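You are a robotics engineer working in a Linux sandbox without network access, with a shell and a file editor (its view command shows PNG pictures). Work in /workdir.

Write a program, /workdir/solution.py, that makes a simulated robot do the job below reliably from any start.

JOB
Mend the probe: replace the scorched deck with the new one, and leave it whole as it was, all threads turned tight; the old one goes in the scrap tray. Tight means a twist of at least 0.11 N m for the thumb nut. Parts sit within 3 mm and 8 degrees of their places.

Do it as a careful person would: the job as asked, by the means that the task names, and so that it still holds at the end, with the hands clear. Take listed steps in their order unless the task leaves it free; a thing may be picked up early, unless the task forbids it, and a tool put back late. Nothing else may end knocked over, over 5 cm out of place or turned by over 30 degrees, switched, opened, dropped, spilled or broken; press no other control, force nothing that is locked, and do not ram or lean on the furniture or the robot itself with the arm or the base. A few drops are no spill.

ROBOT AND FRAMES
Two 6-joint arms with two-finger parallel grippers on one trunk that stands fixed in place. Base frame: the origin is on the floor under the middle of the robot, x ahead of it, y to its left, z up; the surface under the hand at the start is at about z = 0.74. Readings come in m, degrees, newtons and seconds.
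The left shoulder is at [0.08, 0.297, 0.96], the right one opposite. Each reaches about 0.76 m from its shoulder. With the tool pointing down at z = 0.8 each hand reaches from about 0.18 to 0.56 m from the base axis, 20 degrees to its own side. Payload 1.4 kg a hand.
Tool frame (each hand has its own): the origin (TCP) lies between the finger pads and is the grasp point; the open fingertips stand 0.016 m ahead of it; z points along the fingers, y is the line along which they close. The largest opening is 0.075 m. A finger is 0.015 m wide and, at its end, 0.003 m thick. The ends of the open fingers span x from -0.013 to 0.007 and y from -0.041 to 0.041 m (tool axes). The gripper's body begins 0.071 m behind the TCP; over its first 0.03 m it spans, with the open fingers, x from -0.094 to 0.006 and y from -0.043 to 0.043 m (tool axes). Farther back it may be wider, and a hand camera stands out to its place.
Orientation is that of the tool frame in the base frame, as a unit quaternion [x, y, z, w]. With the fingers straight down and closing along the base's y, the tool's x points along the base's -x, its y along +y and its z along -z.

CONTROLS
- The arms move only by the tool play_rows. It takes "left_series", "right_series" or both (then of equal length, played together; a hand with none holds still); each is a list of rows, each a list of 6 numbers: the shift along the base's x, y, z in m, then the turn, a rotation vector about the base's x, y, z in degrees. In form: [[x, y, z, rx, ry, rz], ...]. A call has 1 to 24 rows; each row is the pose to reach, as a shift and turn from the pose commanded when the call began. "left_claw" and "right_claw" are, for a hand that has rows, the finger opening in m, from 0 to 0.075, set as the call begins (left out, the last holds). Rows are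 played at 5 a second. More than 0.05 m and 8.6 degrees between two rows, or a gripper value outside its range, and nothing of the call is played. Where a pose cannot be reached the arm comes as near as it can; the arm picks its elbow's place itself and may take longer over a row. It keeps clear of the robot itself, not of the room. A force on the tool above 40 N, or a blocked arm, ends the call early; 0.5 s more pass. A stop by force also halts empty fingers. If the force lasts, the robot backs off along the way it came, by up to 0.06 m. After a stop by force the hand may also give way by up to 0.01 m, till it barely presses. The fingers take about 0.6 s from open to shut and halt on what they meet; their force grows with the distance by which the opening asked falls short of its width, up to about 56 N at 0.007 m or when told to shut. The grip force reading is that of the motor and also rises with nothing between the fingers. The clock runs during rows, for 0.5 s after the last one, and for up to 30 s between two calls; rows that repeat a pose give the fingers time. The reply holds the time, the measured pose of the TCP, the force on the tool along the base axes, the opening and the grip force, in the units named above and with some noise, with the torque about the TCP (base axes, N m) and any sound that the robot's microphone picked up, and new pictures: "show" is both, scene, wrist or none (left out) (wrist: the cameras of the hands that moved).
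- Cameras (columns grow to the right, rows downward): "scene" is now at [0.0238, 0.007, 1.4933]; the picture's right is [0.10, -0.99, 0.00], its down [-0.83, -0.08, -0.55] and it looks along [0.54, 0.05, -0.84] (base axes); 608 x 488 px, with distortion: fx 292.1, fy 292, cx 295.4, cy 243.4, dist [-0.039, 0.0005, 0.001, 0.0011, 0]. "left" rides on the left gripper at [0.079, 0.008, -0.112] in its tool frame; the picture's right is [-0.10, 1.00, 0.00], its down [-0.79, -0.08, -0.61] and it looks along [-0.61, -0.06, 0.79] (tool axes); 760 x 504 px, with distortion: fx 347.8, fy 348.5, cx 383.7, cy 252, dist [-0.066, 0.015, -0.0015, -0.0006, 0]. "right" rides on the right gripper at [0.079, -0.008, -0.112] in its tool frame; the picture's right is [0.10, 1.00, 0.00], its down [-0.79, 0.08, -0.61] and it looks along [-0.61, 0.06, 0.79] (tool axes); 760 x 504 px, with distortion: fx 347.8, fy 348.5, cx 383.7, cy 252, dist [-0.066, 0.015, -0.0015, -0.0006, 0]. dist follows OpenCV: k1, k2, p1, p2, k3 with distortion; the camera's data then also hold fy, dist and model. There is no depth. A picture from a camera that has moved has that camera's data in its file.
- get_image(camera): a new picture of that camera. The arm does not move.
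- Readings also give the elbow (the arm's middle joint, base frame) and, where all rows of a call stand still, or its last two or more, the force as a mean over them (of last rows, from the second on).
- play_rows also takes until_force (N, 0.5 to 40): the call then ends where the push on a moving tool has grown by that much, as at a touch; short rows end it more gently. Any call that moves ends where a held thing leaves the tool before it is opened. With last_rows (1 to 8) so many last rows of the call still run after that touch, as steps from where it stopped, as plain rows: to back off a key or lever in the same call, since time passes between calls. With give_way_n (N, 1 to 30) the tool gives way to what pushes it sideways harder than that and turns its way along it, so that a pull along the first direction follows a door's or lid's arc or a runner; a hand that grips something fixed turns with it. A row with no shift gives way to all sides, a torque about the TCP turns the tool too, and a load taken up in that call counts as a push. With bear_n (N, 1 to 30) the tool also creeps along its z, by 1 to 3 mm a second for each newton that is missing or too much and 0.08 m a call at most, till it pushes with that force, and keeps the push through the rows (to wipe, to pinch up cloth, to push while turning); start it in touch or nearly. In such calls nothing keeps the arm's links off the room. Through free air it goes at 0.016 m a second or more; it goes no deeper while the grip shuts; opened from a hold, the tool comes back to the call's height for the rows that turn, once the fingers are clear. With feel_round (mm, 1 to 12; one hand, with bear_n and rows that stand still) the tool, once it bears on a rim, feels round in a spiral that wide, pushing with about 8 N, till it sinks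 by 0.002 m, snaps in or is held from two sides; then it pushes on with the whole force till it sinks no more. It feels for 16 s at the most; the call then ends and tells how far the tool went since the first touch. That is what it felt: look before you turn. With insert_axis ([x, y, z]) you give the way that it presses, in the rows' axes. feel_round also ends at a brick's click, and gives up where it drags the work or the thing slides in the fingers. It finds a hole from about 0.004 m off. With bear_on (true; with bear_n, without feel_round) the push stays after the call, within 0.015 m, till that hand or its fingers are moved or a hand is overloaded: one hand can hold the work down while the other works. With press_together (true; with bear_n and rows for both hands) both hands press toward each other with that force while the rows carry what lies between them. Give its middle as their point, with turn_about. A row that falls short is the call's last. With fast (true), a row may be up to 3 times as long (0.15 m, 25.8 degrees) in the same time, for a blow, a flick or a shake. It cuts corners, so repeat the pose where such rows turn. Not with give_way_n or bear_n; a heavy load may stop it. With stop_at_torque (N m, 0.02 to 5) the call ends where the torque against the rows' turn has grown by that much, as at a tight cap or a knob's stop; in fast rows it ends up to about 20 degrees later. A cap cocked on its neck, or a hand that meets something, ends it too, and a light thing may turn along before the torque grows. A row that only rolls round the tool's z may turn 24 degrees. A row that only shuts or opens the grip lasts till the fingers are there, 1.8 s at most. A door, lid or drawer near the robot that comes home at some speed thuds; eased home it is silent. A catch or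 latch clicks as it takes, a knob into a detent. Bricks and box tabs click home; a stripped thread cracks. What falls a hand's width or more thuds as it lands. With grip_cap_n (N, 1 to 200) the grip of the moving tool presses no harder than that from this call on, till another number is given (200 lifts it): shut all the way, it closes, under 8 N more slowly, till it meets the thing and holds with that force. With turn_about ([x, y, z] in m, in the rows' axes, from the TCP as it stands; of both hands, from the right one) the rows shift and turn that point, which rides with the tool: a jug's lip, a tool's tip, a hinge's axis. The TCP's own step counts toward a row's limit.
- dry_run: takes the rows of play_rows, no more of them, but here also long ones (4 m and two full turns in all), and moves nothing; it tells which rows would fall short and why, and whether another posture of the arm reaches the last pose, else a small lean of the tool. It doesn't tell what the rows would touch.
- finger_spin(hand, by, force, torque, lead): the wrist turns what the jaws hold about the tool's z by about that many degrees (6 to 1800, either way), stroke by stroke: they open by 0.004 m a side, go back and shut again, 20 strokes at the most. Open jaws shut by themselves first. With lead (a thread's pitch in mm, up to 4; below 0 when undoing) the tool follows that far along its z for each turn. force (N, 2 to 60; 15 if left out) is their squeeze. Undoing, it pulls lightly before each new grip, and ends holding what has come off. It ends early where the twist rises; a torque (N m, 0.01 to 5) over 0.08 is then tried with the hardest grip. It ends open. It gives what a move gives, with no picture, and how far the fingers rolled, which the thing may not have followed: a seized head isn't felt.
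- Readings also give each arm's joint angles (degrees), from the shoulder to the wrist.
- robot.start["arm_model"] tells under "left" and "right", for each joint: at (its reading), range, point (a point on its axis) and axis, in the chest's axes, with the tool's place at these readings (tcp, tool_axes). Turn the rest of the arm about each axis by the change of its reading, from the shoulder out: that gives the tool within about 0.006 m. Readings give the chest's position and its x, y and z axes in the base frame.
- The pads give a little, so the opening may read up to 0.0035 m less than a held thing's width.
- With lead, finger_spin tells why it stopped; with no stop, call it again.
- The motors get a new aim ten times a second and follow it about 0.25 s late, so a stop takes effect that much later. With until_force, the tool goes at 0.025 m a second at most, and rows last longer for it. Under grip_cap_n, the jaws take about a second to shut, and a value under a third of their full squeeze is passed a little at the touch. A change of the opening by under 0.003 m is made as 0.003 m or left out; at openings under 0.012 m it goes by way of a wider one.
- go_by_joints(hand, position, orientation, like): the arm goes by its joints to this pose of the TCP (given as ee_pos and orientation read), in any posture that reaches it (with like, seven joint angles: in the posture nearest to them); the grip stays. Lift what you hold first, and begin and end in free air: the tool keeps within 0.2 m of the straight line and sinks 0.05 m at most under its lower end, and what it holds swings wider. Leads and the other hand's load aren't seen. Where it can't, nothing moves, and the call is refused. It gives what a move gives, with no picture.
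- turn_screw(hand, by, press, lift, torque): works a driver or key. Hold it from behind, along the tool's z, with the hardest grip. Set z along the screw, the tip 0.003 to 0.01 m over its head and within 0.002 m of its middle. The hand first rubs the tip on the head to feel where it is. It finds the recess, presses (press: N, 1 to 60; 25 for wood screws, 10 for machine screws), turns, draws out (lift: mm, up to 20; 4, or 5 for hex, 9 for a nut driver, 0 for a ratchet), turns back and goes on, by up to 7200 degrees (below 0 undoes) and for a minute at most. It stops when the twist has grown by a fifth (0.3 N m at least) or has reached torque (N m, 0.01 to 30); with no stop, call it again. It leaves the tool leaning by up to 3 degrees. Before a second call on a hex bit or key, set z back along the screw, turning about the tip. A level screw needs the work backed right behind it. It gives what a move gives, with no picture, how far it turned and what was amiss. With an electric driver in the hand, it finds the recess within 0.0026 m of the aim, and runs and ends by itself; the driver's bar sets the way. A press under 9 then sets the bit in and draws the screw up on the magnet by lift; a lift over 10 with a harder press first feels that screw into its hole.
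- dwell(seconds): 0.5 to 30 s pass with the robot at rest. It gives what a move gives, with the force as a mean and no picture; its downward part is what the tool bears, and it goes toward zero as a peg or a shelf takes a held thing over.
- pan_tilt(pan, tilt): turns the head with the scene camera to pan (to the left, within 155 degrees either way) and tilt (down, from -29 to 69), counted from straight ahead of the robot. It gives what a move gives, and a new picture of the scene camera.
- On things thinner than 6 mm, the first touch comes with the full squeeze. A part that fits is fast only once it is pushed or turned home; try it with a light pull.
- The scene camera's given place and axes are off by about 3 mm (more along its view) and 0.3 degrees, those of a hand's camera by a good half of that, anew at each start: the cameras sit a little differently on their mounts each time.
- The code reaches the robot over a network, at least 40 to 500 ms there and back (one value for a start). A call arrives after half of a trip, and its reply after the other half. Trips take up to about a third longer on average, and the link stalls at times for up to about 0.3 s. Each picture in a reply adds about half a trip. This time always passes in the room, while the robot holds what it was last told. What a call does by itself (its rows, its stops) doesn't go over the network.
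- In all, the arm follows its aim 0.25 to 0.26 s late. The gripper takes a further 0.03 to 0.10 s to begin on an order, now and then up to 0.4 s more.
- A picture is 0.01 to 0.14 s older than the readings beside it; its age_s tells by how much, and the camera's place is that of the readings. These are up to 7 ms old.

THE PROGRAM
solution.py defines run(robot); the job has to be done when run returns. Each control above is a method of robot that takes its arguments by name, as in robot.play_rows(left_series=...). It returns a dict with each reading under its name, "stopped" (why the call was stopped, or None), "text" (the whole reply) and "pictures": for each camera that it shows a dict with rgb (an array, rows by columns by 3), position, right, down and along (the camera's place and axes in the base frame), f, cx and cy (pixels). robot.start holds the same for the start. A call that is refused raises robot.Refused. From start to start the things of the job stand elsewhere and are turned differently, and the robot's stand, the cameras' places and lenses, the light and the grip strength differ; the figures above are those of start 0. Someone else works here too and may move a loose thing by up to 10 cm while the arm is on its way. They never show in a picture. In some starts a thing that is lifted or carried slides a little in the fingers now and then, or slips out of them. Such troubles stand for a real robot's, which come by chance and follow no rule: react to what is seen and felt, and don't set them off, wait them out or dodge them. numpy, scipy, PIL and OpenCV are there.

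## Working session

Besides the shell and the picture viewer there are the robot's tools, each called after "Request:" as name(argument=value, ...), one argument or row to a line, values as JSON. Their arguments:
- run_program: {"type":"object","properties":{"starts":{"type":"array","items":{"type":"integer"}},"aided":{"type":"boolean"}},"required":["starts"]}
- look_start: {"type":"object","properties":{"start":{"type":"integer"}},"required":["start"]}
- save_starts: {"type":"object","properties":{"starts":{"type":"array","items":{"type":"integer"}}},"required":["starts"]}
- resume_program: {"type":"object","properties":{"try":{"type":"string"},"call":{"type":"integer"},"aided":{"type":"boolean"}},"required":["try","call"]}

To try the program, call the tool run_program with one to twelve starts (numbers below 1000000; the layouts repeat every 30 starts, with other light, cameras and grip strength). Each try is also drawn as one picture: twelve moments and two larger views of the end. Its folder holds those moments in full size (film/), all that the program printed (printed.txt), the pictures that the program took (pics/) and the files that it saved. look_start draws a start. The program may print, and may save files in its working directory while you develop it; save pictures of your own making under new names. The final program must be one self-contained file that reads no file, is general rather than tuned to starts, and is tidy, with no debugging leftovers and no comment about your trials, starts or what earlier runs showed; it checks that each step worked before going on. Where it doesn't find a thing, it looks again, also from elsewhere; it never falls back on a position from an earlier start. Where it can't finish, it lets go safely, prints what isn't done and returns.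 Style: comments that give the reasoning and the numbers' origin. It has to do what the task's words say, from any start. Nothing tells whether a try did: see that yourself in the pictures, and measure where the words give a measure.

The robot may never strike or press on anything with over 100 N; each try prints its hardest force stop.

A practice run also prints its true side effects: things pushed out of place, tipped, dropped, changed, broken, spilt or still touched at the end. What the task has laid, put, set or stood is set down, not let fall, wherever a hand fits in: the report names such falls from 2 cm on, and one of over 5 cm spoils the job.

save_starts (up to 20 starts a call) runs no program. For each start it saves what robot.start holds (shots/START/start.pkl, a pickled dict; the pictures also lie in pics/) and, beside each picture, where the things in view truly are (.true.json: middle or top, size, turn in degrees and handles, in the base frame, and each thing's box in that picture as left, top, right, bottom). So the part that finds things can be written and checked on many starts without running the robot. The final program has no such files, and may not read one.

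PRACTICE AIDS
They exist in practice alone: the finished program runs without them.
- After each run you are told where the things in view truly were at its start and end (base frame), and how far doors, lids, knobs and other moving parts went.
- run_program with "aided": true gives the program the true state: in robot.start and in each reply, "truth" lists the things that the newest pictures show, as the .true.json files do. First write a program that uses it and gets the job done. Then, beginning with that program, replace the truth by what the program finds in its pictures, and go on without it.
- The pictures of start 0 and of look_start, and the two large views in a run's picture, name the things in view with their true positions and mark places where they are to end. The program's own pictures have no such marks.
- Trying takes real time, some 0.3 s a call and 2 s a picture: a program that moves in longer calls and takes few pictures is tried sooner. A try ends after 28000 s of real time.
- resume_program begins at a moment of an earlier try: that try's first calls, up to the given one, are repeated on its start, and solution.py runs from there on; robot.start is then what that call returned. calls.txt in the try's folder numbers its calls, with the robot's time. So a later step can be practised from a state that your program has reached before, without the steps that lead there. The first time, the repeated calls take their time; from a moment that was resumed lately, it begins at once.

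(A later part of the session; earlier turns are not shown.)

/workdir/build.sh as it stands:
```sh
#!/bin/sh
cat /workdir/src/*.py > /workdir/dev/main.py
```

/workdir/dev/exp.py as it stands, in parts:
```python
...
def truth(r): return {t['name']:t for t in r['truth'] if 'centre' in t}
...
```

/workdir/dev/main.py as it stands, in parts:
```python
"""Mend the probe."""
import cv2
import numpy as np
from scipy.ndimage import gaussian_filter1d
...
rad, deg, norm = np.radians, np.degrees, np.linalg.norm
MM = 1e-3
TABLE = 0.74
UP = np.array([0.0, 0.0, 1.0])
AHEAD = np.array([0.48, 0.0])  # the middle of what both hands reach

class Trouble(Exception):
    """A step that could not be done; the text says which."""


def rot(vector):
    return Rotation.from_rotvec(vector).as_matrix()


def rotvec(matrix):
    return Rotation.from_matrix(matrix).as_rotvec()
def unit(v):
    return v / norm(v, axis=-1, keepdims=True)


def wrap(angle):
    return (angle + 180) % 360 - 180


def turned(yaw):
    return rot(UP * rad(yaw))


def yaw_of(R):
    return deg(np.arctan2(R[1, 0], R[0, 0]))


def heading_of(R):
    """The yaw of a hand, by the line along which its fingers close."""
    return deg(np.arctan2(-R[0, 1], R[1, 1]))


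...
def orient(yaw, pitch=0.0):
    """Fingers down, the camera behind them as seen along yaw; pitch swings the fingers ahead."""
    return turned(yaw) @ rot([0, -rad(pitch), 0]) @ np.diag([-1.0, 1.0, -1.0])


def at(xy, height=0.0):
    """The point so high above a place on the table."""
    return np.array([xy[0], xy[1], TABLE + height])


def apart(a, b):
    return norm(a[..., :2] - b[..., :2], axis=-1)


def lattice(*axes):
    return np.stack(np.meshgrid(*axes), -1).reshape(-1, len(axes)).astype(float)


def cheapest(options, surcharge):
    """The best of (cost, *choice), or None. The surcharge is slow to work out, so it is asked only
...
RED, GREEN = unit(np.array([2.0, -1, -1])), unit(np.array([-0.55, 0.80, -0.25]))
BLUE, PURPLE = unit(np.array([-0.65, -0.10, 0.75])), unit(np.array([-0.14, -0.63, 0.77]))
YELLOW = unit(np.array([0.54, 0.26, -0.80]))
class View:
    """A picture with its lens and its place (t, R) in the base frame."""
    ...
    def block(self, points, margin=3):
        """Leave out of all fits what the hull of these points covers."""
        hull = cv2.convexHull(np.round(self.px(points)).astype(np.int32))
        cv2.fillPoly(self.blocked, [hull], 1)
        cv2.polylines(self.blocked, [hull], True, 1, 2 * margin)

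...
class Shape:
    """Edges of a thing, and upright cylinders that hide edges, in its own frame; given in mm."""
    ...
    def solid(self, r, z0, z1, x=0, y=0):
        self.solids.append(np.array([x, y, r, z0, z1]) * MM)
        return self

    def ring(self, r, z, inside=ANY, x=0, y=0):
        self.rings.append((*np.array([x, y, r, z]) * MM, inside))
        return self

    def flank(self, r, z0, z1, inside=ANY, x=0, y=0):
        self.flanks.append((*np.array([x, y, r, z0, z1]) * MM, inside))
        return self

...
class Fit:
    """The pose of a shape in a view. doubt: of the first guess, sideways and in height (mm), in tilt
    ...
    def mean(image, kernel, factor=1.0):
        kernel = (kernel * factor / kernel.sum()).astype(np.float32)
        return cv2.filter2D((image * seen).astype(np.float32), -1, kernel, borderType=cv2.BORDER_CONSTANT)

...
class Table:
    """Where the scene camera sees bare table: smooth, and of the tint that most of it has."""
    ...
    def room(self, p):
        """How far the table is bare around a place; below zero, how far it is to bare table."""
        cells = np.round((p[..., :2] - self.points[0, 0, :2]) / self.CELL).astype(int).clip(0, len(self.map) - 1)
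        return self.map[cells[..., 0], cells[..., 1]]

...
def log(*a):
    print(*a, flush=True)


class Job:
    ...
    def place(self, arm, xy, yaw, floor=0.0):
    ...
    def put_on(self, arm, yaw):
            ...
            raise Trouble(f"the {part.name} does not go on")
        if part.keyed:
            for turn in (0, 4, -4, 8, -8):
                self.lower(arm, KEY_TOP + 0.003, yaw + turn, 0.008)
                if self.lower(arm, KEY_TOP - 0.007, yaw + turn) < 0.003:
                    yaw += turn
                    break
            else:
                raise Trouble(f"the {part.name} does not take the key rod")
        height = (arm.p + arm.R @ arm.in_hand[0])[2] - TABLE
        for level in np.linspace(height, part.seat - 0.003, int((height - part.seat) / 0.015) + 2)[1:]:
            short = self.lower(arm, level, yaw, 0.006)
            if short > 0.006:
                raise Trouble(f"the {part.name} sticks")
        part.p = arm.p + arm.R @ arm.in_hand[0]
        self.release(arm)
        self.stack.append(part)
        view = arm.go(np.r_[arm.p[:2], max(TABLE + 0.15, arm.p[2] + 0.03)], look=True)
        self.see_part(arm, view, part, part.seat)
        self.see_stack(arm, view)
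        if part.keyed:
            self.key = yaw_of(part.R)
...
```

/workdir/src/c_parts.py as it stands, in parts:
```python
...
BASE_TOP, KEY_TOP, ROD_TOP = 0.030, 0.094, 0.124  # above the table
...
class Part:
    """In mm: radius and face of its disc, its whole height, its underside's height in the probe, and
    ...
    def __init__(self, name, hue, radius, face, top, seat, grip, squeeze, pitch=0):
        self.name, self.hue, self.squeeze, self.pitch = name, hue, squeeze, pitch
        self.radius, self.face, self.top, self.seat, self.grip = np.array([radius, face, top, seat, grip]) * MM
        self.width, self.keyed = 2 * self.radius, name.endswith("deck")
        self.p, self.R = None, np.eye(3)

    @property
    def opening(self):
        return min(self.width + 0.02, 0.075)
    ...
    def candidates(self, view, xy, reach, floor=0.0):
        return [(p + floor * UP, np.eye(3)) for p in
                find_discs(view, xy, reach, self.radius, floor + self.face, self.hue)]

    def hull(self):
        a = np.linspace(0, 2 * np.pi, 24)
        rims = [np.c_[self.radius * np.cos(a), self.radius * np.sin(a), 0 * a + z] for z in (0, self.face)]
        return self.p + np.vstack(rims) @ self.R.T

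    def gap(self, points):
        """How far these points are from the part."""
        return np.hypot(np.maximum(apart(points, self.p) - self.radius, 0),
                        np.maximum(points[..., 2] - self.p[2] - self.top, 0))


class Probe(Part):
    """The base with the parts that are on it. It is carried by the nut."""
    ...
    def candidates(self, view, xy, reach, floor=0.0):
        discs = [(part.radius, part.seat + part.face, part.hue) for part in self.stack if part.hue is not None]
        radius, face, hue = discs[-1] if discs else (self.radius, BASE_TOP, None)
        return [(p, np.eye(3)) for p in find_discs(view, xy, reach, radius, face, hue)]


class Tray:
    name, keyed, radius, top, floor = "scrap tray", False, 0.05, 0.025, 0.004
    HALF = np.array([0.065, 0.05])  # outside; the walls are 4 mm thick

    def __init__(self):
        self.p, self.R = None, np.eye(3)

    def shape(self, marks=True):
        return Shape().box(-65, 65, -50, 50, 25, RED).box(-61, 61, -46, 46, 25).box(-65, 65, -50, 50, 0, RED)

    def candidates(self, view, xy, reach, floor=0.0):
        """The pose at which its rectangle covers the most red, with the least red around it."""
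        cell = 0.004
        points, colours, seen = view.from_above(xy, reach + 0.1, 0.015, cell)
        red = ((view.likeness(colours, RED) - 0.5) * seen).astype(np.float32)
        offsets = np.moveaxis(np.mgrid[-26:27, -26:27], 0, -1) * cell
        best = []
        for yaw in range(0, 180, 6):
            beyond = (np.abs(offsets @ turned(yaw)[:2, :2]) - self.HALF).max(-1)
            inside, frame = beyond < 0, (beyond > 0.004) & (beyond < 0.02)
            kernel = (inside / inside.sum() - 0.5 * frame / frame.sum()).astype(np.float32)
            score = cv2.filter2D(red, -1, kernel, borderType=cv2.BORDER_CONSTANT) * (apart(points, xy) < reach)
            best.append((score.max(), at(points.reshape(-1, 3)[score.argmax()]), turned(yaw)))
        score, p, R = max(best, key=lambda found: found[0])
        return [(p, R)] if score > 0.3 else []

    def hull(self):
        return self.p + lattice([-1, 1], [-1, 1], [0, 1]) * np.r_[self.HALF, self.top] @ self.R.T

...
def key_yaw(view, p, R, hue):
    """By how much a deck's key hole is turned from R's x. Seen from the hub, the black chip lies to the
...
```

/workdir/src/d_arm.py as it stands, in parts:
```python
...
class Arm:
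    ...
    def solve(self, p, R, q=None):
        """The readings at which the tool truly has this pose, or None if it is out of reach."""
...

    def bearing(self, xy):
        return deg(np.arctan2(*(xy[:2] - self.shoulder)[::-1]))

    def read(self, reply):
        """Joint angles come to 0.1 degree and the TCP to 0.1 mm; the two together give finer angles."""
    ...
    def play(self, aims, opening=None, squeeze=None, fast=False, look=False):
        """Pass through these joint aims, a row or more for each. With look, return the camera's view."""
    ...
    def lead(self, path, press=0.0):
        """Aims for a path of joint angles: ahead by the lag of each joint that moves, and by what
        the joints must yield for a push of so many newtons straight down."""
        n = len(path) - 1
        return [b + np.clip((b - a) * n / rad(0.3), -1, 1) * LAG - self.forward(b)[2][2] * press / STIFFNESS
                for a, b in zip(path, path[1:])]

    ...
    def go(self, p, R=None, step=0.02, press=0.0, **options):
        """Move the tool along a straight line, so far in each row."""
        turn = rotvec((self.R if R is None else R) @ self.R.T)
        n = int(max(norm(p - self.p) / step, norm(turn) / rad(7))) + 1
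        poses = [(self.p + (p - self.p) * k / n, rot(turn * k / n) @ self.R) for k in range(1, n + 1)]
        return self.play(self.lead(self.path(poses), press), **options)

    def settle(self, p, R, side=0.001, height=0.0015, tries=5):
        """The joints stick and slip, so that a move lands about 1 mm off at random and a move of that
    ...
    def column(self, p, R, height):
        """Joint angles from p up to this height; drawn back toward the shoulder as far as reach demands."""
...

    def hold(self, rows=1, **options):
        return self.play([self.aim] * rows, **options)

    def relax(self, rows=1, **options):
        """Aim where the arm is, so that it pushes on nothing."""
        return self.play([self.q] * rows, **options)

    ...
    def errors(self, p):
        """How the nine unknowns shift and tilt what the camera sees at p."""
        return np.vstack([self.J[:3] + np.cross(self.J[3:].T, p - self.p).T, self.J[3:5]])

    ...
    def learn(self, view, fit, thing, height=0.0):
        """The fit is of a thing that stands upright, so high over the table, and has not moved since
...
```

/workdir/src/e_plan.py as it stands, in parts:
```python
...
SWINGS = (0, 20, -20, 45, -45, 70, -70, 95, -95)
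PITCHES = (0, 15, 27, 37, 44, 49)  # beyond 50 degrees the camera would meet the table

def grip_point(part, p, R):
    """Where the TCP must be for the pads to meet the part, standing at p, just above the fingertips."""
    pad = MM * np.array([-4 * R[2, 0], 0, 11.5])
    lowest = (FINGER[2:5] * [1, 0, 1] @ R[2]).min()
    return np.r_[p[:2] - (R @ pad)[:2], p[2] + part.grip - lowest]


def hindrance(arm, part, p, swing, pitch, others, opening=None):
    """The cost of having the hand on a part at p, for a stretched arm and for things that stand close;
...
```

View /workdir/pics/m.png

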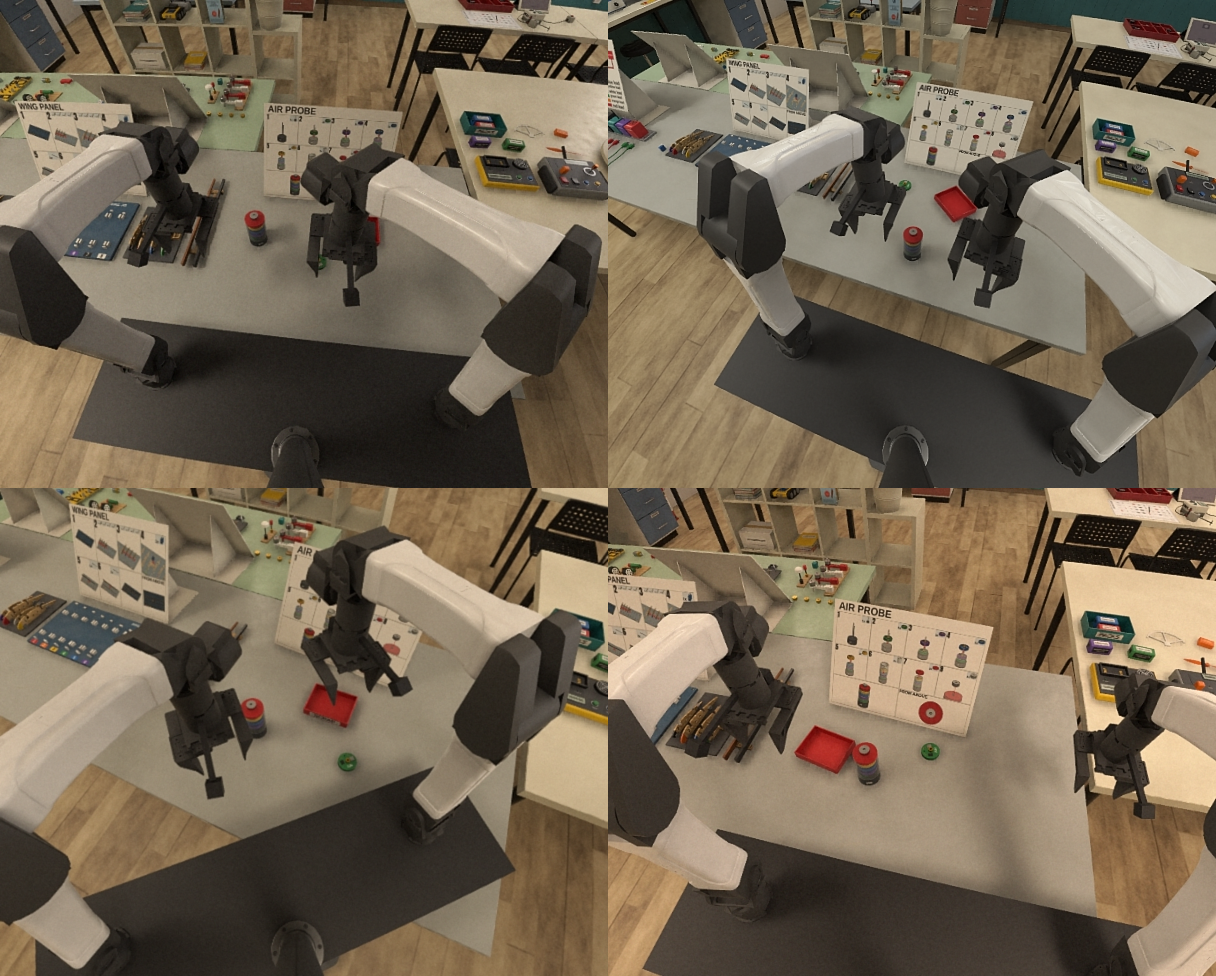

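```bash
cd /workdir && python3 - <<'E'
import re
p='src/a_base.py';s=open(p).read()
s=s.replace('''class Trouble(Exception):
    """A step that could not be done; the text says which."""
''','''class Trouble(Exception):
    """A step that could not be done; the text says which."""


class Lost(Trouble):
    def __init__(self, thing):
        super().__init__(f"the {thing.name} is not where it was")
        self.thing = thing
''')
open(p,'w').write(s)

p='src/c_parts.py';s=open(p).read()
s=s.replace("        self.p, self.R = None, np.eye(3)\n\n    @property","        self.p, self.R = None, np.eye(3)\n        self.home = None  # the yaw at which it sat in the probe\n\n    @property")
s=s.replace("if score > 0.3 else []","if score > 0.2 else []")
open(p,'w').write(s)

p='src/d_arm.py';s=open(p).read()
s=s.replace('''    def hold(self, rows=1, **options):''','''    def roll(self, p, start, end, press=0.0, lift=0.0):
        """Aims that turn the upright hand about p from one heading to another, and the last angles.
        The TCP lies 40 mm off the wrist's axis, so all joints take part."""
        n = int(np.ceil(abs(end - start) / 24))
        path = self.path([(p + lift * UP * min(1, (n - k) / 2), orient(start + (end - start) * k / n))
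                          for k in range(n + 1)])[1:]
        return self.lead(path[:1] * 2, press) + self.lead(path, press), path[-1]

    def hold(self, rows=1, **options):''')
s=s.replace('''    def bearing(self, xy):''','''    def carried(self):
        """The pose of the held part."""
        return self.p + self.R @ self.in_hand[0], self.R @ self.in_hand[1]

    def note_grip(self, p, R):
        self.in_hand = self.R.T @ (p - self.p), self.R.T @ R

    def holding(self, p, heading):
        """The tool's pose, at this heading, that holds its part upright at p."""
        R = turned(heading - heading_of(self.in_hand[1].T)) @ self.in_hand[1].T
        return p - R @ self.in_hand[0], R

    def held_as(self):
        """The pitch of the hand, and the part's yaw from its heading, when the held part is upright."""
        R = self.in_hand[1].T
        return deg(np.arctan2(-R[2, 0], -R[2, 2])), wrap(-heading_of(R))

    def bearing(self, xy):''')
open(p,'w').write(s)
E
cat > src/f_job.py <<'E'


# ---------------------------------------------------------------------------------------------
# The bench: what stands where, and how things are found, taken and stood somewhere
# ---------------------------------------------------------------------------------------------

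class Bench:
    def __init__(self, robot):
        self.robot = robot
        self.arms = self.worker, self.helper = Arm(robot, "left"), Arm(robot, "right")
        # The lowest deck is taken with the hand leaning back, or the rod would meet the hand's body.
        self.old = Part("scorched deck", GREEN, 25, 10, 18, 30, 2, 30, pitch=-12)
        self.new = Part("new deck", GREEN, 25, 10, 18, 30, 2, 30, pitch=-12)
        self.decks = [Part("camera deck", PURPLE, 25, 10, 18, 48, 2, 30),
                      Part("compass deck", BLUE, 25, 10, 18, 66, 2, 30),
                      Part("radio deck", YELLOW, 25, 10, 18, 84, 2, 30)]
        self.shell = Part("shell", None, 29, 72, 72, 30, 50, 15)
        self.lid = Part("lid", RED, 29, 10, 10, 102, 2.5, 30)
        self.nut = Part("nut", None, 11.7, 14, 14, 117, 1.5, 30)
        self.probe, self.tray = Probe([self.old, *self.decks], self.shell, self.lid, self.nut), Tray()
        self.stack, self.on_table = self.probe.stack, [self.probe, self.new, self.tray]
        self.table = None

    def others(self, thing):
        return [other for other in self.on_table if other is not thing and other.p is not None
                and not (other is self.probe and thing in self.stack)]

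    def holder(self, part):
        return next((arm for arm in self.arms if arm.held is part), None)

    # ----- Seeing

    def survey(self, things, pan=0):
        """With the hands out of the way, map the table and find these things by the scene camera.
        Returns those that it does not find."""
        for arm in self.arms:
            self.rest(arm)
        view = View(self.robot.pan_tilt(pan=pan, tilt=56)["pictures"]["scene"])
        self.table, missing = Table(view), []
        for thing in things:
            fits = [Fit(view, thing.shape(marks=False), p, R, (5, 3, 0.3, 5), (4,))
                    for p, R in thing.candidates(view, AHEAD, 0.55)[:8]
                    if -thing.radius - 0.04 < self.table.room(p) < 0.005
                    and all(apart(p, other.p) > 0.035 for other in self.others(thing))]
            fit = max(fits, key=lambda fit: fit.good, default=None)
            log("survey", thing.name, [(f.p[:2] * 1e3, round(f.good, 2)) for f in fits])
            if fit is None or fit.good < (0.35 if thing is self.tray else 0.55):
                note(view, fit, "survey " + thing.name, None)
                missing.append(thing)
            else:
                thing.p, thing.R = at(fit.p), turned(yaw_of(fit.R)) if thing is self.tray else thing.R
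        return missing

    def locate(self, arm, view, thing, reach=0.045, floor=0.0):
        """Find a thing that stands within reach of where it was, so high up, in a hand's picture.
        Returns by how much it stands higher than that."""
        for other in self.others(thing):
            if other is not self.tray and other is not self.shell:
                view.block(other.hull())
        doubt = arm.doubt(thing.p)
        doubt = (*doubt[:3], 5) if thing is self.tray else doubt
        fit = max((Fit(view, thing.shape(marks=False), p, R, doubt)
                   for p, R in thing.candidates(view, thing.p, reach, floor)[:2 + 2 * (reach > 0.05)]),
                  key=lambda fit: fit.good * fit.edges.share ** 0.5, default=None)
        note(view, fit, "locate " + thing.name, thing.p)
        if fit is None or fit.good < (0.4 if thing is self.tray else 0.55):
            raise Lost(thing)
        if thing.keyed:
            R = fit.R @ turned(key_yaw(view, fit.p, fit.R, thing.hue))
            fit = Fit(view, thing.shape(), fit.p, R, (1, 1, doubt[2], 3), (3,))
            note(view, fit, "keyed " + thing.name, thing.p)
        excess = fit.p[2] - TABLE - floor
        if thing is not self.tray:
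            arm.learn(view, fit, thing, floor)
        thing.p = fit.p
        if thing.keyed or thing is self.tray:
            thing.R = turned(yaw_of(fit.R))
        return excess

    def search(self, thing):
        """Look for a thing that is hidden or has been moved or dropped: with a hand's camera from several
        sides, and in between with the scene camera. That one is too far off to tell the nut or the shell."""
        if thing.p is None:  # the one place that the scene camera does not see is behind the probe
            thing.p = at(AHEAD) if self.probe.p is None else at(self.probe.p + 0.08 * unit(self.probe.p * [1, 1, 0]))
        for swing, pan in ((0, 0), (60, 20), (-60, -20)):
            for arm in sorted(self.arms, key=lambda arm: apart(thing.p, arm.shoulder)):
                # From 0.06 m before it and 0.19 m up, the picture takes in 0.13 m all round it.
                yaw = arm.bearing(thing.p) + swing
                pitch = np.clip(250 * (apart(thing.p, arm.shoulder) - 0.38), 0, 25)
                p, R = at(thing.p - turned(yaw) @ [0.06 + 0.006 * pitch, 0, 0], 0.19), orient(yaw, pitch)
                if arm.held is None and arm.solve(p, R) is not None:
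                    with suppress(Lost):
                        arm.watched = None
                        self.locate(arm, self.travel(arm, p, R, opening=0.075, look=True), thing, 0.14)
                        return
                    break
            if thing.hue is not None and not self.survey([thing], pan):
                return
        raise Trouble(f"the {thing.name} is nowhere to be seen standing on the table")

    def see_held(self, arm, view):
        """Find the held part in the fingers, in which it may have slid."""
        part, (p, R) = arm.held, arm.carried()
        fit = Fit(view, part.shape(), p, R, (2, 2, 1, 2))
        if fit.good < 0.6:
            fit = max(fit, Fit(view, part.shape(), p, R, (6, 6, 8, 8), (22, 10, 4)), key=lambda fit: fit.good)
        note(view, fit, "held " + part.name, p)
        if fit.good < 0.4 or arm.opening < part.width - 0.005:
            raise Trouble(f"the {part.name} is not in the fingers")
        part.p, part.R = fit.p, fit.R
        arm.note_grip(fit.p, fit.R)
        if part is not self.shell:
            view.block(part.hull())

    # ----- Moving, gripping and setting down

    def travel_height(self, arm):
        """Of the TCP, for the fingers and all that hangs from them to pass 20 mm over the probe."""
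        hang = 0.017 if arm.held is None else max(0.017, arm.p[2] - arm.carried()[0][2] + 0.005)
        return TABLE + self.probe.top + 0.02 + hang

    def travel(self, arm, p, R, **options):
        for other in self.arms:
            if other is not arm:
                self.rest(other)
        return arm.travel(p, R, self.travel_height(arm), **options)

    def rest(self, arm):
        """Out to the side, where the arm hides nothing and is not in the other's way."""
        R = orient(40 * arm.outward)
        p = at(np.r_[arm.shoulder, 0] - 0.25 * R[:, 0], 0.24)
        if norm(arm.p - p) > 0.03:
            arm.travel(p, R, self.travel_height(arm))

    def close_on(self, arm, part, R, look):
        """Come down on a part, looking again on the way, for it may be moved at any time; then grip it."""
        look(arm.go(grip_point(part, part.p, R) + 0.02 * UP, R, look=True))
        for _ in range(3):
            arm.settle(grip_point(part, part.p, R), R, 0.0015)
            look(arm.hold(look=True))
            if norm(grip_point(part, part.p, R) - arm.p) < 0.0028:
                break
        arm.note_grip(part.p, part.R)
        view = arm.relax(5, opening=0.0, squeeze=part.squeeze, look=True)
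        log("   shut", part.name, (grip_point(part, part.p, R) - arm.p) * 1e3, arm.opening)
        arm.watched = None
        if abs(arm.opening - part.width + 0.001) > 0.003:  # the pads give by about a millimetre
            arm.relax(3, opening=part.opening)
            raise Trouble(f"the fingers missed the {part.name}")
        arm.held = part
        (self.stack if part in self.stack else self.on_table).remove(part)
        self.see_held(arm, view)

    def release(self, arm, opening=None):
        part, (p, R) = arm.held, arm.carried()
        part.p, part.R = p, turned(yaw_of(R))
        arm.relax(3, opening=opening or part.opening)
        arm.held = arm.watched = None

    def set_down(self, arm, p, heading, opening=None):
        """Stand the held part at p, which is just below it, and look that it stands."""
        part, (tcp, R) = arm.held, arm.holding(p, heading)
        for depth in (0.004, 0.010, 0.016):
            arm.go(tcp - depth * UP, R, step=0.006)
            log("   down", (arm.p - tcp) * 1e3, arm.force)
            if arm.p[2] > tcp[2] - depth + 0.0025:  # the arm stops short: the part stands
                break
        if arm.p[2] > tcp[2] + 0.008:
            raise Trouble(f"something lies where the {part.name} was to go")
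        self.release(arm, opening)
        self.on_table.append(part)
        view = arm.play(arm.lead(arm.column(arm.p, arm.R, arm.p[2] + 0.035)), look=True)
        self.locate(arm, view, part, 0.025, p[2] - TABLE)

    def fetch(self, part, goal):
        """Get a part into a hand so that it can go on to its goal, by way of other places if need be."""
        for _ in range(10):
            arm = self.holder(part)
            if arm is not None:
                if goal(arm, *arm.held_as()) < np.inf:
                    return arm
                self.park(arm, goal)
            p, yaw = part.p, yaw_of(part.R)
            grip = self.best_grip(part, p, yaw, goal) or self.best_grip(part, p, yaw, anyhow)
            if grip is None:
                raise Trouble(f"no hand can get at the {part.name}")
            _, arm, swing, pitch = grip
            log("PICK", part.name, arm.side, swing, pitch, part.p * 1e3, "cost %.1f" % grip[0])
            R = orient(arm.bearing(p) + swing, pitch)
            view = self.travel(arm, grip_point(part, p, R) + 0.05 * UP, R, opening=part.opening, look=True)
            self.locate(arm, view, part)
            if apart(part.p, p) < 0.012 and abs(wrap(yaw_of(part.R) - yaw)) < 10:  # else the choice is made anew
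                self.close_on(arm, part, R, lambda view: self.locate(arm, view, part, 0.012))
        raise Trouble(f"the {part.name} can't be brought into the right grip")

    def park(self, arm, goal):
        """Stand the held part near the probe, so that it can be taken from there for its goal."""
        part, (pitch, twist) = arm.held, arm.held_as()
        spots = self.free_spots(part, 0.022)
        spots = spots[(apart(spots, arm.shoulder) > 0.19) & (apart(spots, self.worker.shoulder) < 0.47)]

        def surcharge(p, swing):
            cost = hindrance(arm, part, p, swing, pitch, self.others(part))
            grip = self.best_grip(part, p, arm.bearing(p) + swing + twist, goal) if cost < np.inf else None
            return cost + 0.3 * grip[0] if grip else np.inf

        best = cheapest([(apart(p, self.probe.p) / 0.2 + abs(swing) / 180 + max(0.05 - self.table.room(p), 0) / 0.04,
                          p, swing) for p in spots for swing in SWINGS], surcharge)
        if best is None:
            raise Trouble(f"there is no room on the table for the {part.name}")
        _, p, swing = best
        log("PARK", part.name, arm.side, swing, p * 1e3, "cost %.1f" % best[0])
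        heading = arm.bearing(p) + swing
        self.see_held(arm, self.travel(arm, *arm.holding(p + 0.02 * UP, heading), look=True))
        self.set_down(arm, p, heading)

    # ----- Choosing

    def best_grip(self, part, p, yaw, goal):
        """The cheapest (cost, arm, swing, pitch) to take a part that stands so. goal(arm, pitch, twist) is
        the cost of what is to be done with it then; twist is the part's yaw from the hand's heading."""
        options = [(abs(swing) / 90 + abs(pitch) / 20 + (arm is self.helper)
                    + goal(arm, pitch, wrap(yaw - arm.bearing(p) - swing)), arm, swing, pitch)
                   for arm in self.arms for swing in SWINGS for pitch in {part.pitch, *PITCHES}]

        def surcharge(arm, swing, pitch):
            tips = p + np.outer([1, -1], turned(arm.bearing(p) + swing)[:, 1]) * (part.radius + 0.03)
            cramped = np.sum(self.table.room(tips) < -0.005) * (part is not self.probe)
            return cramped + hindrance(arm, part, p, swing, pitch, self.others(part))

        return cheapest([option for option in options if option[0] < np.inf], surcharge)

    def free_spots(self, part, gap):
        """Where the part would stand on bare table, this far from everything else, and farther from
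        the two things that the hand must get at while all the rest stands about."""
        spots = self.table.spots(part.radius + 0.008)
        for other in self.others(part):
            spots = spots[other.gap(spots) > part.radius + gap + 0.03 * (other in (self.probe, self.new))]
        return spots
E
cat > src/g_job.py <<'E'


# ---------------------------------------------------------------------------------------------
# The job
# ---------------------------------------------------------------------------------------------

STROKE = 108  # degrees to either side; the wrist rolls 118
UNDO, DO_UP = 1, -1  # the thread is right-handed: 0.8 mm a turn, 5 mm long
LIFT = 0.105  # with the probe so high, the camera under the hand that holds its base clears the tray
TIGHT, TIGHTEN_TO = 0.11, 0.19  # N m; the readings scatter by 0.03, hence the margin


class Job(Bench):
    # ----- Where the probe stands

    def find_things(self):
        missing = [self.probe, self.tray, self.new]
        for pan in (0, 20, -20):
            missing = missing and self.survey(missing, pan)
        for thing in missing:
            self.search(thing)

    def choose_spot(self):
        """Choose the working arm and the probe's place. That arm lifts straight up over the rod only within
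        0.33 m of its shoulder; the other reaches the probe level from 0.44 to 0.66 m."""
        probe, rest = self.probe, self.others(self.probe)
        self.worker, self.helper = sorted(self.arms, key=lambda arm: apart(probe.p, arm.shoulder))
        spots = np.vstack([probe.p, self.table.spots(probe.radius + 0.012)])
        near, far = (apart(spots, arm.shoulder) for arm in (self.worker, self.helper))
        gap = np.min([thing.gap(spots) for thing in rest], axis=0)
        fit = (near > 0.22) & (near < 0.33) & (far > 0.44) & (far < 0.66) & (gap > probe.radius + 0.03)
        cost = apart(spots, probe.p) / 0.2 + abs(near - 0.29) / 0.08 + np.maximum(0.12 - gap, 0) / 0.02

        def surcharge(p):
            stand_in = Probe([], self.shell, self.lid, self.nut)
            stand_in.p, self.on_table = p, [stand_in, *rest]
            grip, drop = self.best_grip(self.new, self.new.p, 0, anyhow), min(self.tray_drops().values())
            self.on_table = [probe, *rest]
            return 0.5 * (min(grip[0] if grip else 20, 20) + min(drop, 20))

        best = cheapest(list(zip(cost[fit], spots[fit])), surcharge)
        if best is None:
            raise Trouble("there is no free place to work on the probe")
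        self.spot = best[1]
        log("SPOT", self.worker.side, self.spot * 1e3, "cost %.1f" % best[0])

    def move_probe(self, p):
        """Carry the probe by its nut, without turning it, and low, so that it would stay upright if it slipped."""
        probe, start = self.probe, at(self.probe.p)
        if apart(start, p) < 0.005 and probe in self.on_table:
            return

        def goal(arm, pitch, twist):
            swing = wrap(-twist - arm.bearing(p))
            turn = abs(swing - np.clip(swing, -95, 95))
            return turn / 10 + hindrance(arm, probe, p, np.clip(swing, -95, 95), pitch, self.others(probe))

        arm = self.fetch(probe, goal)
        heading = arm.bearing(p) + np.clip(wrap(-arm.held_as()[1] - arm.bearing(p)), -95, 95)
        start = at(probe.p)
        way = np.linspace(start, p, 20)
        clear = (all(thing.gap(way).min() > probe.radius + 0.02 for thing in self.others(probe))
                 and (self.table.room(way[apart(way, start) > 0.1]) > probe.radius).all())
        height = (0.014 if clear else self.tray.top + 0.02) * UP
        log("CARRY", p * 1e3, heading, height)
        self.see_held(arm, arm.go(*arm.holding(start + height, heading_of(arm.R)), step=0.01, look=True))
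        self.see_held(arm, arm.go(*arm.holding(p + height, heading), look=True))
        self.set_down(arm, p, heading)

    def calibrate(self):
        """Four looks at the standing probe, from all round, show most of the arm's errors."""
        arm, probe = self.worker, self.probe
        for swing in (100, 35, -35, -100):
            R = orient(arm.bearing(probe.p) + swing)
            self.locate(arm, self.travel(arm, at(probe.p, 0.165), R, opening=self.nut.opening, look=True), probe)
        log("CALIBRATED", deg(arm.x[:9]))

    # ----- The nut

    def see_nut(self, view):
        """Find the probe under the open hand; returns by how much the nut stands above the lid."""
        probe = self.probe
        fit = Fit(view, probe.shape(), probe.p, np.eye(3), (3, 4, 1.5, 1), (16, 6))
        note(view, fit, "lid", probe.p)
        if fit.good < 0.5:
            raise Lost(probe)
        if probe in self.on_table:
            self.worker.watched = None
            self.worker.learn(view, fit, probe)
        probe.p = at(fit.p) if probe in self.on_table else fit.p
        nut = Fit(view, Shape().ring(11.7, 126).ring(2.8, 126), fit.p + 0.0025 * UP, fit.R, (0.3, 3, 0.01, 0.01), (8, 3))
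        note(view, nut, "nut", fit.p)
        if nut.good < 0.5:
            raise Trouble("the nut is not on the rod")
        log("   RISE %.2f" % ((nut.p - fit.p) @ fit.R[:, 2] * 1e3))
        return (nut.p - fit.p) @ fit.R[:, 2]

    def over_nut(self, way):
        """Bring the open hand over the nut; returns the headings of a stroke, and the nut's rise."""
        start, end = self.worker.bearing(self.probe.p) + way * STROKE * np.array([-1, 1])
        view = self.travel(self.worker, at(self.probe.p, 0.16), orient(start), opening=self.nut.opening, look=True)
        return start, end, self.see_nut(view)

    def strokes(self, way):
        """Turn the nut with the probe on the table, pressing down so that the base does not turn along.
        Yields the nut's rise before each stroke."""
        arm, shift = self.worker, np.zeros(3)
        start, end, rise = self.over_nut(way)
        yield rise
        arm.settle(grip_point(self.probe, self.probe.p, orient(start)), orient(start))
        for k in range(20):  # eleven strokes are the whole thread
            press = 13 if way == UNDO and rise < 0.0005 else 8
            aims, last = arm.roll(np.r_[self.probe.p[:2], arm.p[2]], start, end, press)
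            arm.play([arm.aim, arm.q, *aims, aims[-1], last], opening=0.0, squeeze=200, fast=True)
            p = grip_point(self.probe, self.probe.p, orient(start))
            aims, _ = arm.roll(p + shift, end, start, lift=0.003)
            view = arm.play([arm.aim, *aims], opening=self.nut.opening, fast=True, look=True)
            shift += 0.4 * (p - arm.p)
            rise = self.see_nut(view)
            yield rise
        raise Trouble("the nut does not follow the thread")

    def unscrew(self):
        for k, rise in enumerate(self.strokes(UNDO)):
            if k == 3 and rise < 0.0007:  # three strokes are 1.4 mm: the base turns along
                self.in_both_hands(UNDO)
                raise Trouble("the nut was too tight to be undone on the table")
            spare = spare + 1 if k and rise > 0.0044 else 0
            if spare > 2:
                return

    def screw_down(self):
        for rise in self.strokes(DO_UP):
            if rise < 0.001:  # a stroke is 0.5 mm, and one that meets the lid would spin the probe
                return

    def take_base(self):
        """The helper comes in level and takes the base of the lifted probe, which it sees from the side."""
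        arm, (p, R) = self.helper, self.worker.carried()
        shape = (Shape().solid(29, 0, 30).ring(29, 0).ring(29, 30).flank(29, 0, 30).flank(29, 30, 102)
                 .solid(29, 102, 112).ring(29, 102).ring(29, 112).flank(29, 102, 112, RED))
        level, doubt, spans = orient(arm.bearing(p), 80), (12, 12, 4, 1), (40, 16, 5)
        for back in (0.07, 0.035, 0.012, 0.0):
            turn = rot(np.cross(UP, R[:, 2])) @ level
            view = arm.go(p + 0.013 * R[:, 2] - turn @ [-0.002, 0, 0.008 + back], turn, step=0.012, look=True)
            fit = Fit(view, shape, p, R, doubt, spans)
            note(view, fit, "base", p)
            if fit.good < 0.45:
                raise Trouble("the other hand does not see the probe")
            p, R, doubt, spans = fit.p, fit.R, (4, 4, 1.5, 1), (16, 5)
        arm.relax(6, opening=0.0, squeeze=40)
        log("   helper shut", arm.opening)
        if abs(arm.opening - 2 * self.probe.radius + 0.001) > 0.003:
            raise Trouble("the other hand missed the base")

    def wring(self, start, end):
        """Turn the nut against the other hand, feeling the twist in both wrists; returns the last twist."""
        arm, way, twists = self.worker, np.sign(end - start), [0.0]
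        for stroke in range(5):
            p, heading = arm.p, start
            while abs(end - heading) > 4:
                step = way * min(24 if max(twists[-2:]) < 0.09 or way == UNDO else 10, abs(end - heading))
                aims, _ = arm.roll(p, heading, heading + step)
                arm.play(aims[1:] + aims[-1:] * 2)
                self.helper.read(arm.reply)
                heading += step
                twists.append(way * (self.helper.torque[2] - arm.torque[2]) / 2)
                log("   twist %.0f %.3f" % (heading - start, twists[-1]), arm.torque, self.helper.torque, "lag %.2f" % deg(arm.aim[5] - arm.q[5]), (arm.p - p) * 1e3, truth("base", "nut"))
                twist = np.mean(twists[-2:])
                # A long turn at one twist is the fingers slipping on the nut: they give no more.
                if way == DO_UP and (twist > TIGHTEN_TO or np.sum(np.array(twists) > TIGHT + 0.03) > 12):
                    return twist
            if way == UNDO:
                break
            self.probe.p = arm.carried()[0]
            aims, _ = arm.roll(p, end, start, lift=0.003)
            arm.relax(3, opening=self.nut.opening)
            view = arm.play(aims, fast=True, look=True)
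            with suppress(Trouble):
                self.see_nut(view)
            arm.settle(grip_point(self.probe, self.probe.p, orient(start)), orient(start), 0.002, 0.002)
            arm.relax(5, opening=0.0)
            arm.note_grip(self.probe.p, self.probe.R)
        return twist

    def in_both_hands(self, way):
        """The table's friction holds the base against no more than about 0.1 N m, and a hand that lies level
        can't get down to it there. So one hand lifts the probe by the nut, and the other holds the base."""
        worker, helper, probe = self.worker, self.helper, self.probe
        start, end, _ = self.over_nut(way)
        self.spot, R = at(probe.p), orient(helper.bearing(probe.p), 80)
        waiting = at(probe.p, LIFT + 0.013) - 0.12 * R[:, 2]
        helper.travel(waiting, R, self.travel_height(helper), opening=0.075)
        self.close_on(worker, probe, orient(start), self.see_nut)
        self.see_held(worker, worker.go(worker.p + LIFT * UP, step=0.012, look=True))
        try:
            self.take_base()
            twist = self.wring(start, end)
        finally:
            worker.relax(3, opening=0.0)
            worker.note_grip(worker.carried()[0], probe.R)
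            helper.relax(4, opening=0.075)
            helper.go(helper.p - 0.11 * helper.R[:, 2])
        heading = heading_of(worker.R)
        self.see_held(worker, worker.go(*worker.holding(self.spot + 0.012 * UP, heading), step=0.015, look=True))
        self.set_down(worker, self.spot, heading)
        return twist

    def tighten(self):
        self.screw_down()
        if self.in_both_hands(DO_UP) < TIGHT + 0.02:
            raise Trouble("the nut does not come tight")

    # ----- Parts off and on

    def see_probe(self, view):
        """A close look past what the hand holds; returns how far the probe is off the table."""
        fit = Fit(view, self.probe.shape(), self.probe.p, np.eye(3), (3, 1.5, 0.3, 1))
        note(view, fit, "probe", self.probe.p)
        if fit.good < 0.4:
            raise Lost(self.probe)
        self.probe.p = at(fit.p)
        return fit.p[2] - TABLE

    def slide(self, height, heading, step=0.005, look=False):
        """Move the held part along the rod; returns by how much it stays above that height."""
        arm = self.worker
        p, R = arm.holding(at(self.probe.p, height), heading)
        view = arm.go(p, R, step=step, look=look)
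        log("   slide %.0f" % (height * 1e3), (arm.p - p) * 1e3, arm.force)
        if look:
            self.see_held(arm, view)
            if self.see_probe(view) > 0.003:
                raise Trouble(f"the probe comes up with the {arm.held.name}")
        return arm.p[2] - p[2]

    def take_off(self, part):
        log("OFF", part.name)
        arm, heading = self.worker, self.worker.bearing(self.probe.p)
        part.p, R = at(self.probe.p, part.seat), orient(heading, part.pitch)
        p = grip_point(part, part.p, R)
        view = self.travel(arm, np.r_[p[:2], max(p[2] + 0.035, TABLE + 0.15)], R, opening=part.opening, look=True)
        self.locate(arm, view, part, 0.015, part.seat)
        self.close_on(arm, part, R, lambda view: self.locate(arm, view, part, 0.012, part.seat))
        if part is not self.nut:
            part.home = yaw_of(part.R)
        try:
            heights = np.linspace(part.seat + 0.008, ROD_TOP + 0.008, int((ROD_TOP - part.seat) / 0.035) + 2)
            for height in heights:
                self.slide(height, heading, 0.008, look=True)
        except Trouble:
            if part is self.nut and arm.opening > part.width - 0.005:  # it is still on the thread
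                self.slide(part.seat - 0.002, heading)
                self.release(arm)
                self.stack.append(part)
            raise

    def onto_probe(self, part):
        """The goal of a part that is to go on: held as it came off, and so turned that the wrist has room."""
        def goal(arm, pitch, twist):
            swing = 0 if part.home is None else abs(wrap(part.home - twist - arm.bearing(self.probe.p)))
            return swing / 45 if arm is self.worker and abs(pitch - part.pitch) < 5 and swing < 75 else np.inf
        return goal

    def put_on(self, part):
        arm = self.fetch(part, self.onto_probe(part))
        log("ON", part.name)
        heading = arm.bearing(self.probe.p) if part.home is None else part.home - arm.held_as()[1]
        mouth = self.decks[-1].seat + self.decks[-1].face if part is self.shell else ROD_TOP
        view = self.travel(arm, *arm.holding(at(self.probe.p, ROD_TOP + 0.02), heading), look=True)
        self.see_held(arm, view)
        self.see_probe(view)
        for _ in range(6):
            for _ in range(3):
                arm.settle(*arm.holding(at(self.probe.p, mouth + 0.003), heading), 0.0008)
                view = arm.hold(look=True)
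                self.see_held(arm, view)
                self.see_probe(view)
                log("   off", (part.p - at(self.probe.p, mouth)) * 1e3)
                if apart(part.p, self.probe.p) < 0.001:
                    break
            if self.slide(mouth - 0.007, heading) < 0.003:
                break
            self.slide(mouth + 0.01, heading, look=True)
        else:
            raise Trouble(f"the {part.name} does not go over the rod")
        if part.keyed:
            heading = part.home - arm.held_as()[1]
            for turn in (0, 4, -4, 8, -8, 12, -12):  # the key hole has 2 degrees of play each way
                self.slide(KEY_TOP + 0.003, heading + turn, 0.008)
                if self.slide(KEY_TOP - 0.007, heading + turn) < 0.003:
                    heading += turn
                    break
            else:
                raise Trouble(f"the {part.name} does not take the key rod")
        height = arm.carried()[0][2] - TABLE
        for level in np.linspace(height, part.seat - 0.003, int(abs(height - part.seat) / 0.015) + 2)[1:]:
            if self.slide(level, heading, 0.006) > 0.006:
                raise Trouble(f"the {part.name} sticks")
        self.release(arm)
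        self.stack.append(part)
        view = arm.go(np.r_[arm.p[:2], max(TABLE + 0.15, arm.p[2] + 0.03)], look=True)
        if self.locate(arm, view, part, 0.012, part.seat) > 0.004:
            raise Trouble(f"the {part.name} is not down on its seat")
        if part.keyed:
            for deck in self.decks:
                deck.home = yaw_of(part.R)

    def remove(self, part):
        if part in self.stack:
            if part is self.nut:
                self.unscrew()
            self.take_off(part)
        if part is self.old:
            self.new.home = part.home
        elif self.worker.held is part:
            self.park(self.worker, self.onto_probe(part))

    def refit(self, part):
        if part in self.stack:  # it fell down the rod or was let go too high: take it up again
            self.take_off(part)
        self.put_on(part)

    # ----- The two decks

    def bring_near(self):
        """Stand the new deck where it can be taken for the probe, while there is still room to move."""
        goal = self.onto_probe(self.new)
        grip = self.new in self.on_table and self.best_grip(self.new, self.new.p, 0, goal)
        if not grip or grip[0] > 1.5:
            self.park(self.fetch(self.new, anyhow), goal)

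    def tray_drop(self, arm, pitch):
        """The cheapest (cost, place in the tray's frame, swing) to stand the old deck in the tray."""
        def surcharge(offset, swing):
            p = at(self.tray.p + self.tray.R @ offset, self.tray.floor)
            return hindrance(arm, self.old, p, swing, pitch, self.others(self.old), self.old.width + 0.01)

        return cheapest([(norm(offset) / 0.04 + abs(swing) / 90, offset, swing) for swing in SWINGS[:5]
                         for offset in MM * lattice([-26, -13, 0, 13, 26], [-11, 0, 11], [0])], surcharge) or [np.inf]

    def tray_drops(self):
        return {(arm, pitch): self.tray_drop(arm, pitch)[0] for arm in self.arms for pitch in (self.old.pitch, *PITCHES)}

    def scrap(self):
        old, tray, drops = self.old, self.tray, self.tray_drops()
        if old in self.on_table and tray.contains(old):
            return
        arm = self.fetch(old, lambda arm, pitch, twist: drops[arm, min((old.pitch, *PITCHES), key=lambda p: abs(p - pitch))])
        for look in (True, False):
            _, *drop = self.tray_drop(arm, arm.held_as()[0])
            if not drop:
                raise Trouble("the scrap tray is out of reach")
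            p = at(tray.p + tray.R @ drop[0], tray.floor)
            heading = arm.bearing(p) + drop[1]
            log("SCRAP", arm.side, drop, p * 1e3)
            if look:
                view = self.travel(arm, *arm.holding(p + 0.06 * UP, heading), look=True)
            else:
                view = arm.go(*arm.holding(p + 0.035 * UP, heading), look=True)
            self.see_held(arm, view)
            self.locate(arm, view, tray)
        self.set_down(arm, at(tray.p + tray.R @ drop[0], tray.floor), heading, old.width + 0.01)
        if not tray.contains(old):
            raise Trouble("the scorched deck is not in the tray")

    # ----- All in order

    def recover(self, trouble):
        """Take stock after a step has failed: what has left the fingers, and where things are now."""
        lost = [trouble.thing] if isinstance(trouble, Lost) else []
        reply = self.robot.dwell(seconds=1)
        for arm in self.arms:
            arm.read(reply)
            part, arm.watched = arm.held, None
            if part is not None and arm.opening < part.width - 0.005:
                self.release(arm)
                if part is not self.probe and apart(part.p, self.probe.p) < 0.006:
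                    self.stack.append(part)
                else:
                    part.p = at(part.p)
                    self.on_table.append(part)
                    lost.append(part)
            if arm.held is self.probe:
                self.set_down(arm, at(arm.carried()[0]), heading_of(arm.R))
            arm.rise(self.travel_height(arm))
        for thing in lost:
            self.search(self.probe if thing in self.stack else thing)

    def attempt(self, step, *arguments):
        """Each step starts from the state that it finds, so it can simply be tried again."""
        trouble = None
        for _ in range(5):
            try:
                if trouble is not None:
                    self.recover(trouble)
                return step(*arguments)
            except (Trouble, self.robot.Refused) as error:
                trouble = error
                print(f"Trouble: {trouble}")
                log("TROUBLE", trouble)
        raise Trouble(str(trouble))

    def steps(self):
        upper = [*self.decks, self.shell, self.lid, self.nut]
        yield "find the probe, the new deck and the tray", self.find_things
        origin = self.probe.p
        yield "choose a place to work", self.choose_spot
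        yield "bring the probe near", self.move_probe, self.spot
        yield "measure the arm's errors", self.calibrate
        yield "look over the table", self.survey, []
        yield "lay the new deck ready", self.bring_near
        for part in [*upper[::-1], self.old]:
            yield f"take off the {part.name}", self.remove, part
        yield "put the scorched deck in the tray", self.scrap
        for part in [self.new, *upper]:
            yield f"put on the {part.name}", self.refit, part
        yield "tighten the nut", self.tighten
        yield "put the probe back", self.move_probe, origin

    def finish(self):
        """Put down whatever is still held, and take the hands away."""
        for arm in self.arms:
            with suppress(Trouble, self.robot.Refused):
                self.recover(None)
                if arm.held is not None:
                    self.park(arm, anyhow)
            with suppress(Trouble, self.robot.Refused):
                self.rest(arm)


def run(robot):
    job = Job(robot)
    for task, *step in job.steps():
        log("STEP", task)
        try:
            job.attempt(*step)
        except Trouble as trouble:
            print(f"Not done: could not {task} ({trouble}), nor what comes after it.")
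            break
    else:
        print("Done: the new deck is in, the nut is tight and the scorched deck is in the tray.")
    job.finish()
E
python3 - <<'E'
p='/workdir/src/a_base.py';s=open(p).read()
s=s.replace('import cv2\n','from contextlib import suppress\n\nimport cv2\n')
open(p,'w').write(s)
p='/workdir/src/e_plan.py';s=open(p).read()
s=s.replace('''def grip_point(''','''def anyhow(arm, pitch, twist):
    """The goal of a part for which any grip will do."""
    return 0.0


def grip_point(''',1)
open(p,'w').write(s)
p='/workdir/src/c_parts.py';s=open(p).read()
s=s.replace('''    name, keyed, radius, top, floor = "scrap tray", False, 0.05, 0.025, 0.004''','''    name, hue, keyed, radius, top, floor = "scrap tray", RED, False, 0.05, 0.025, 0.004''')
s=s.replace('''    def gap(self, points):
        """How far these points are from the walls."""''','''    def contains(self, part):
        return (np.abs((part.p - self.p) @ self.R)[:2] < self.HALF - part.radius + 0.005).all()

    def gap(self, points):
        """How far these points are from the walls."""''')
open(p,'w').write(s)
E
./build.sh && python3 -c "
import sys;sys.path.insert(0,'dev');import main"; wc -l dev/main.py
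```

```text
1515 dev/main.py
```

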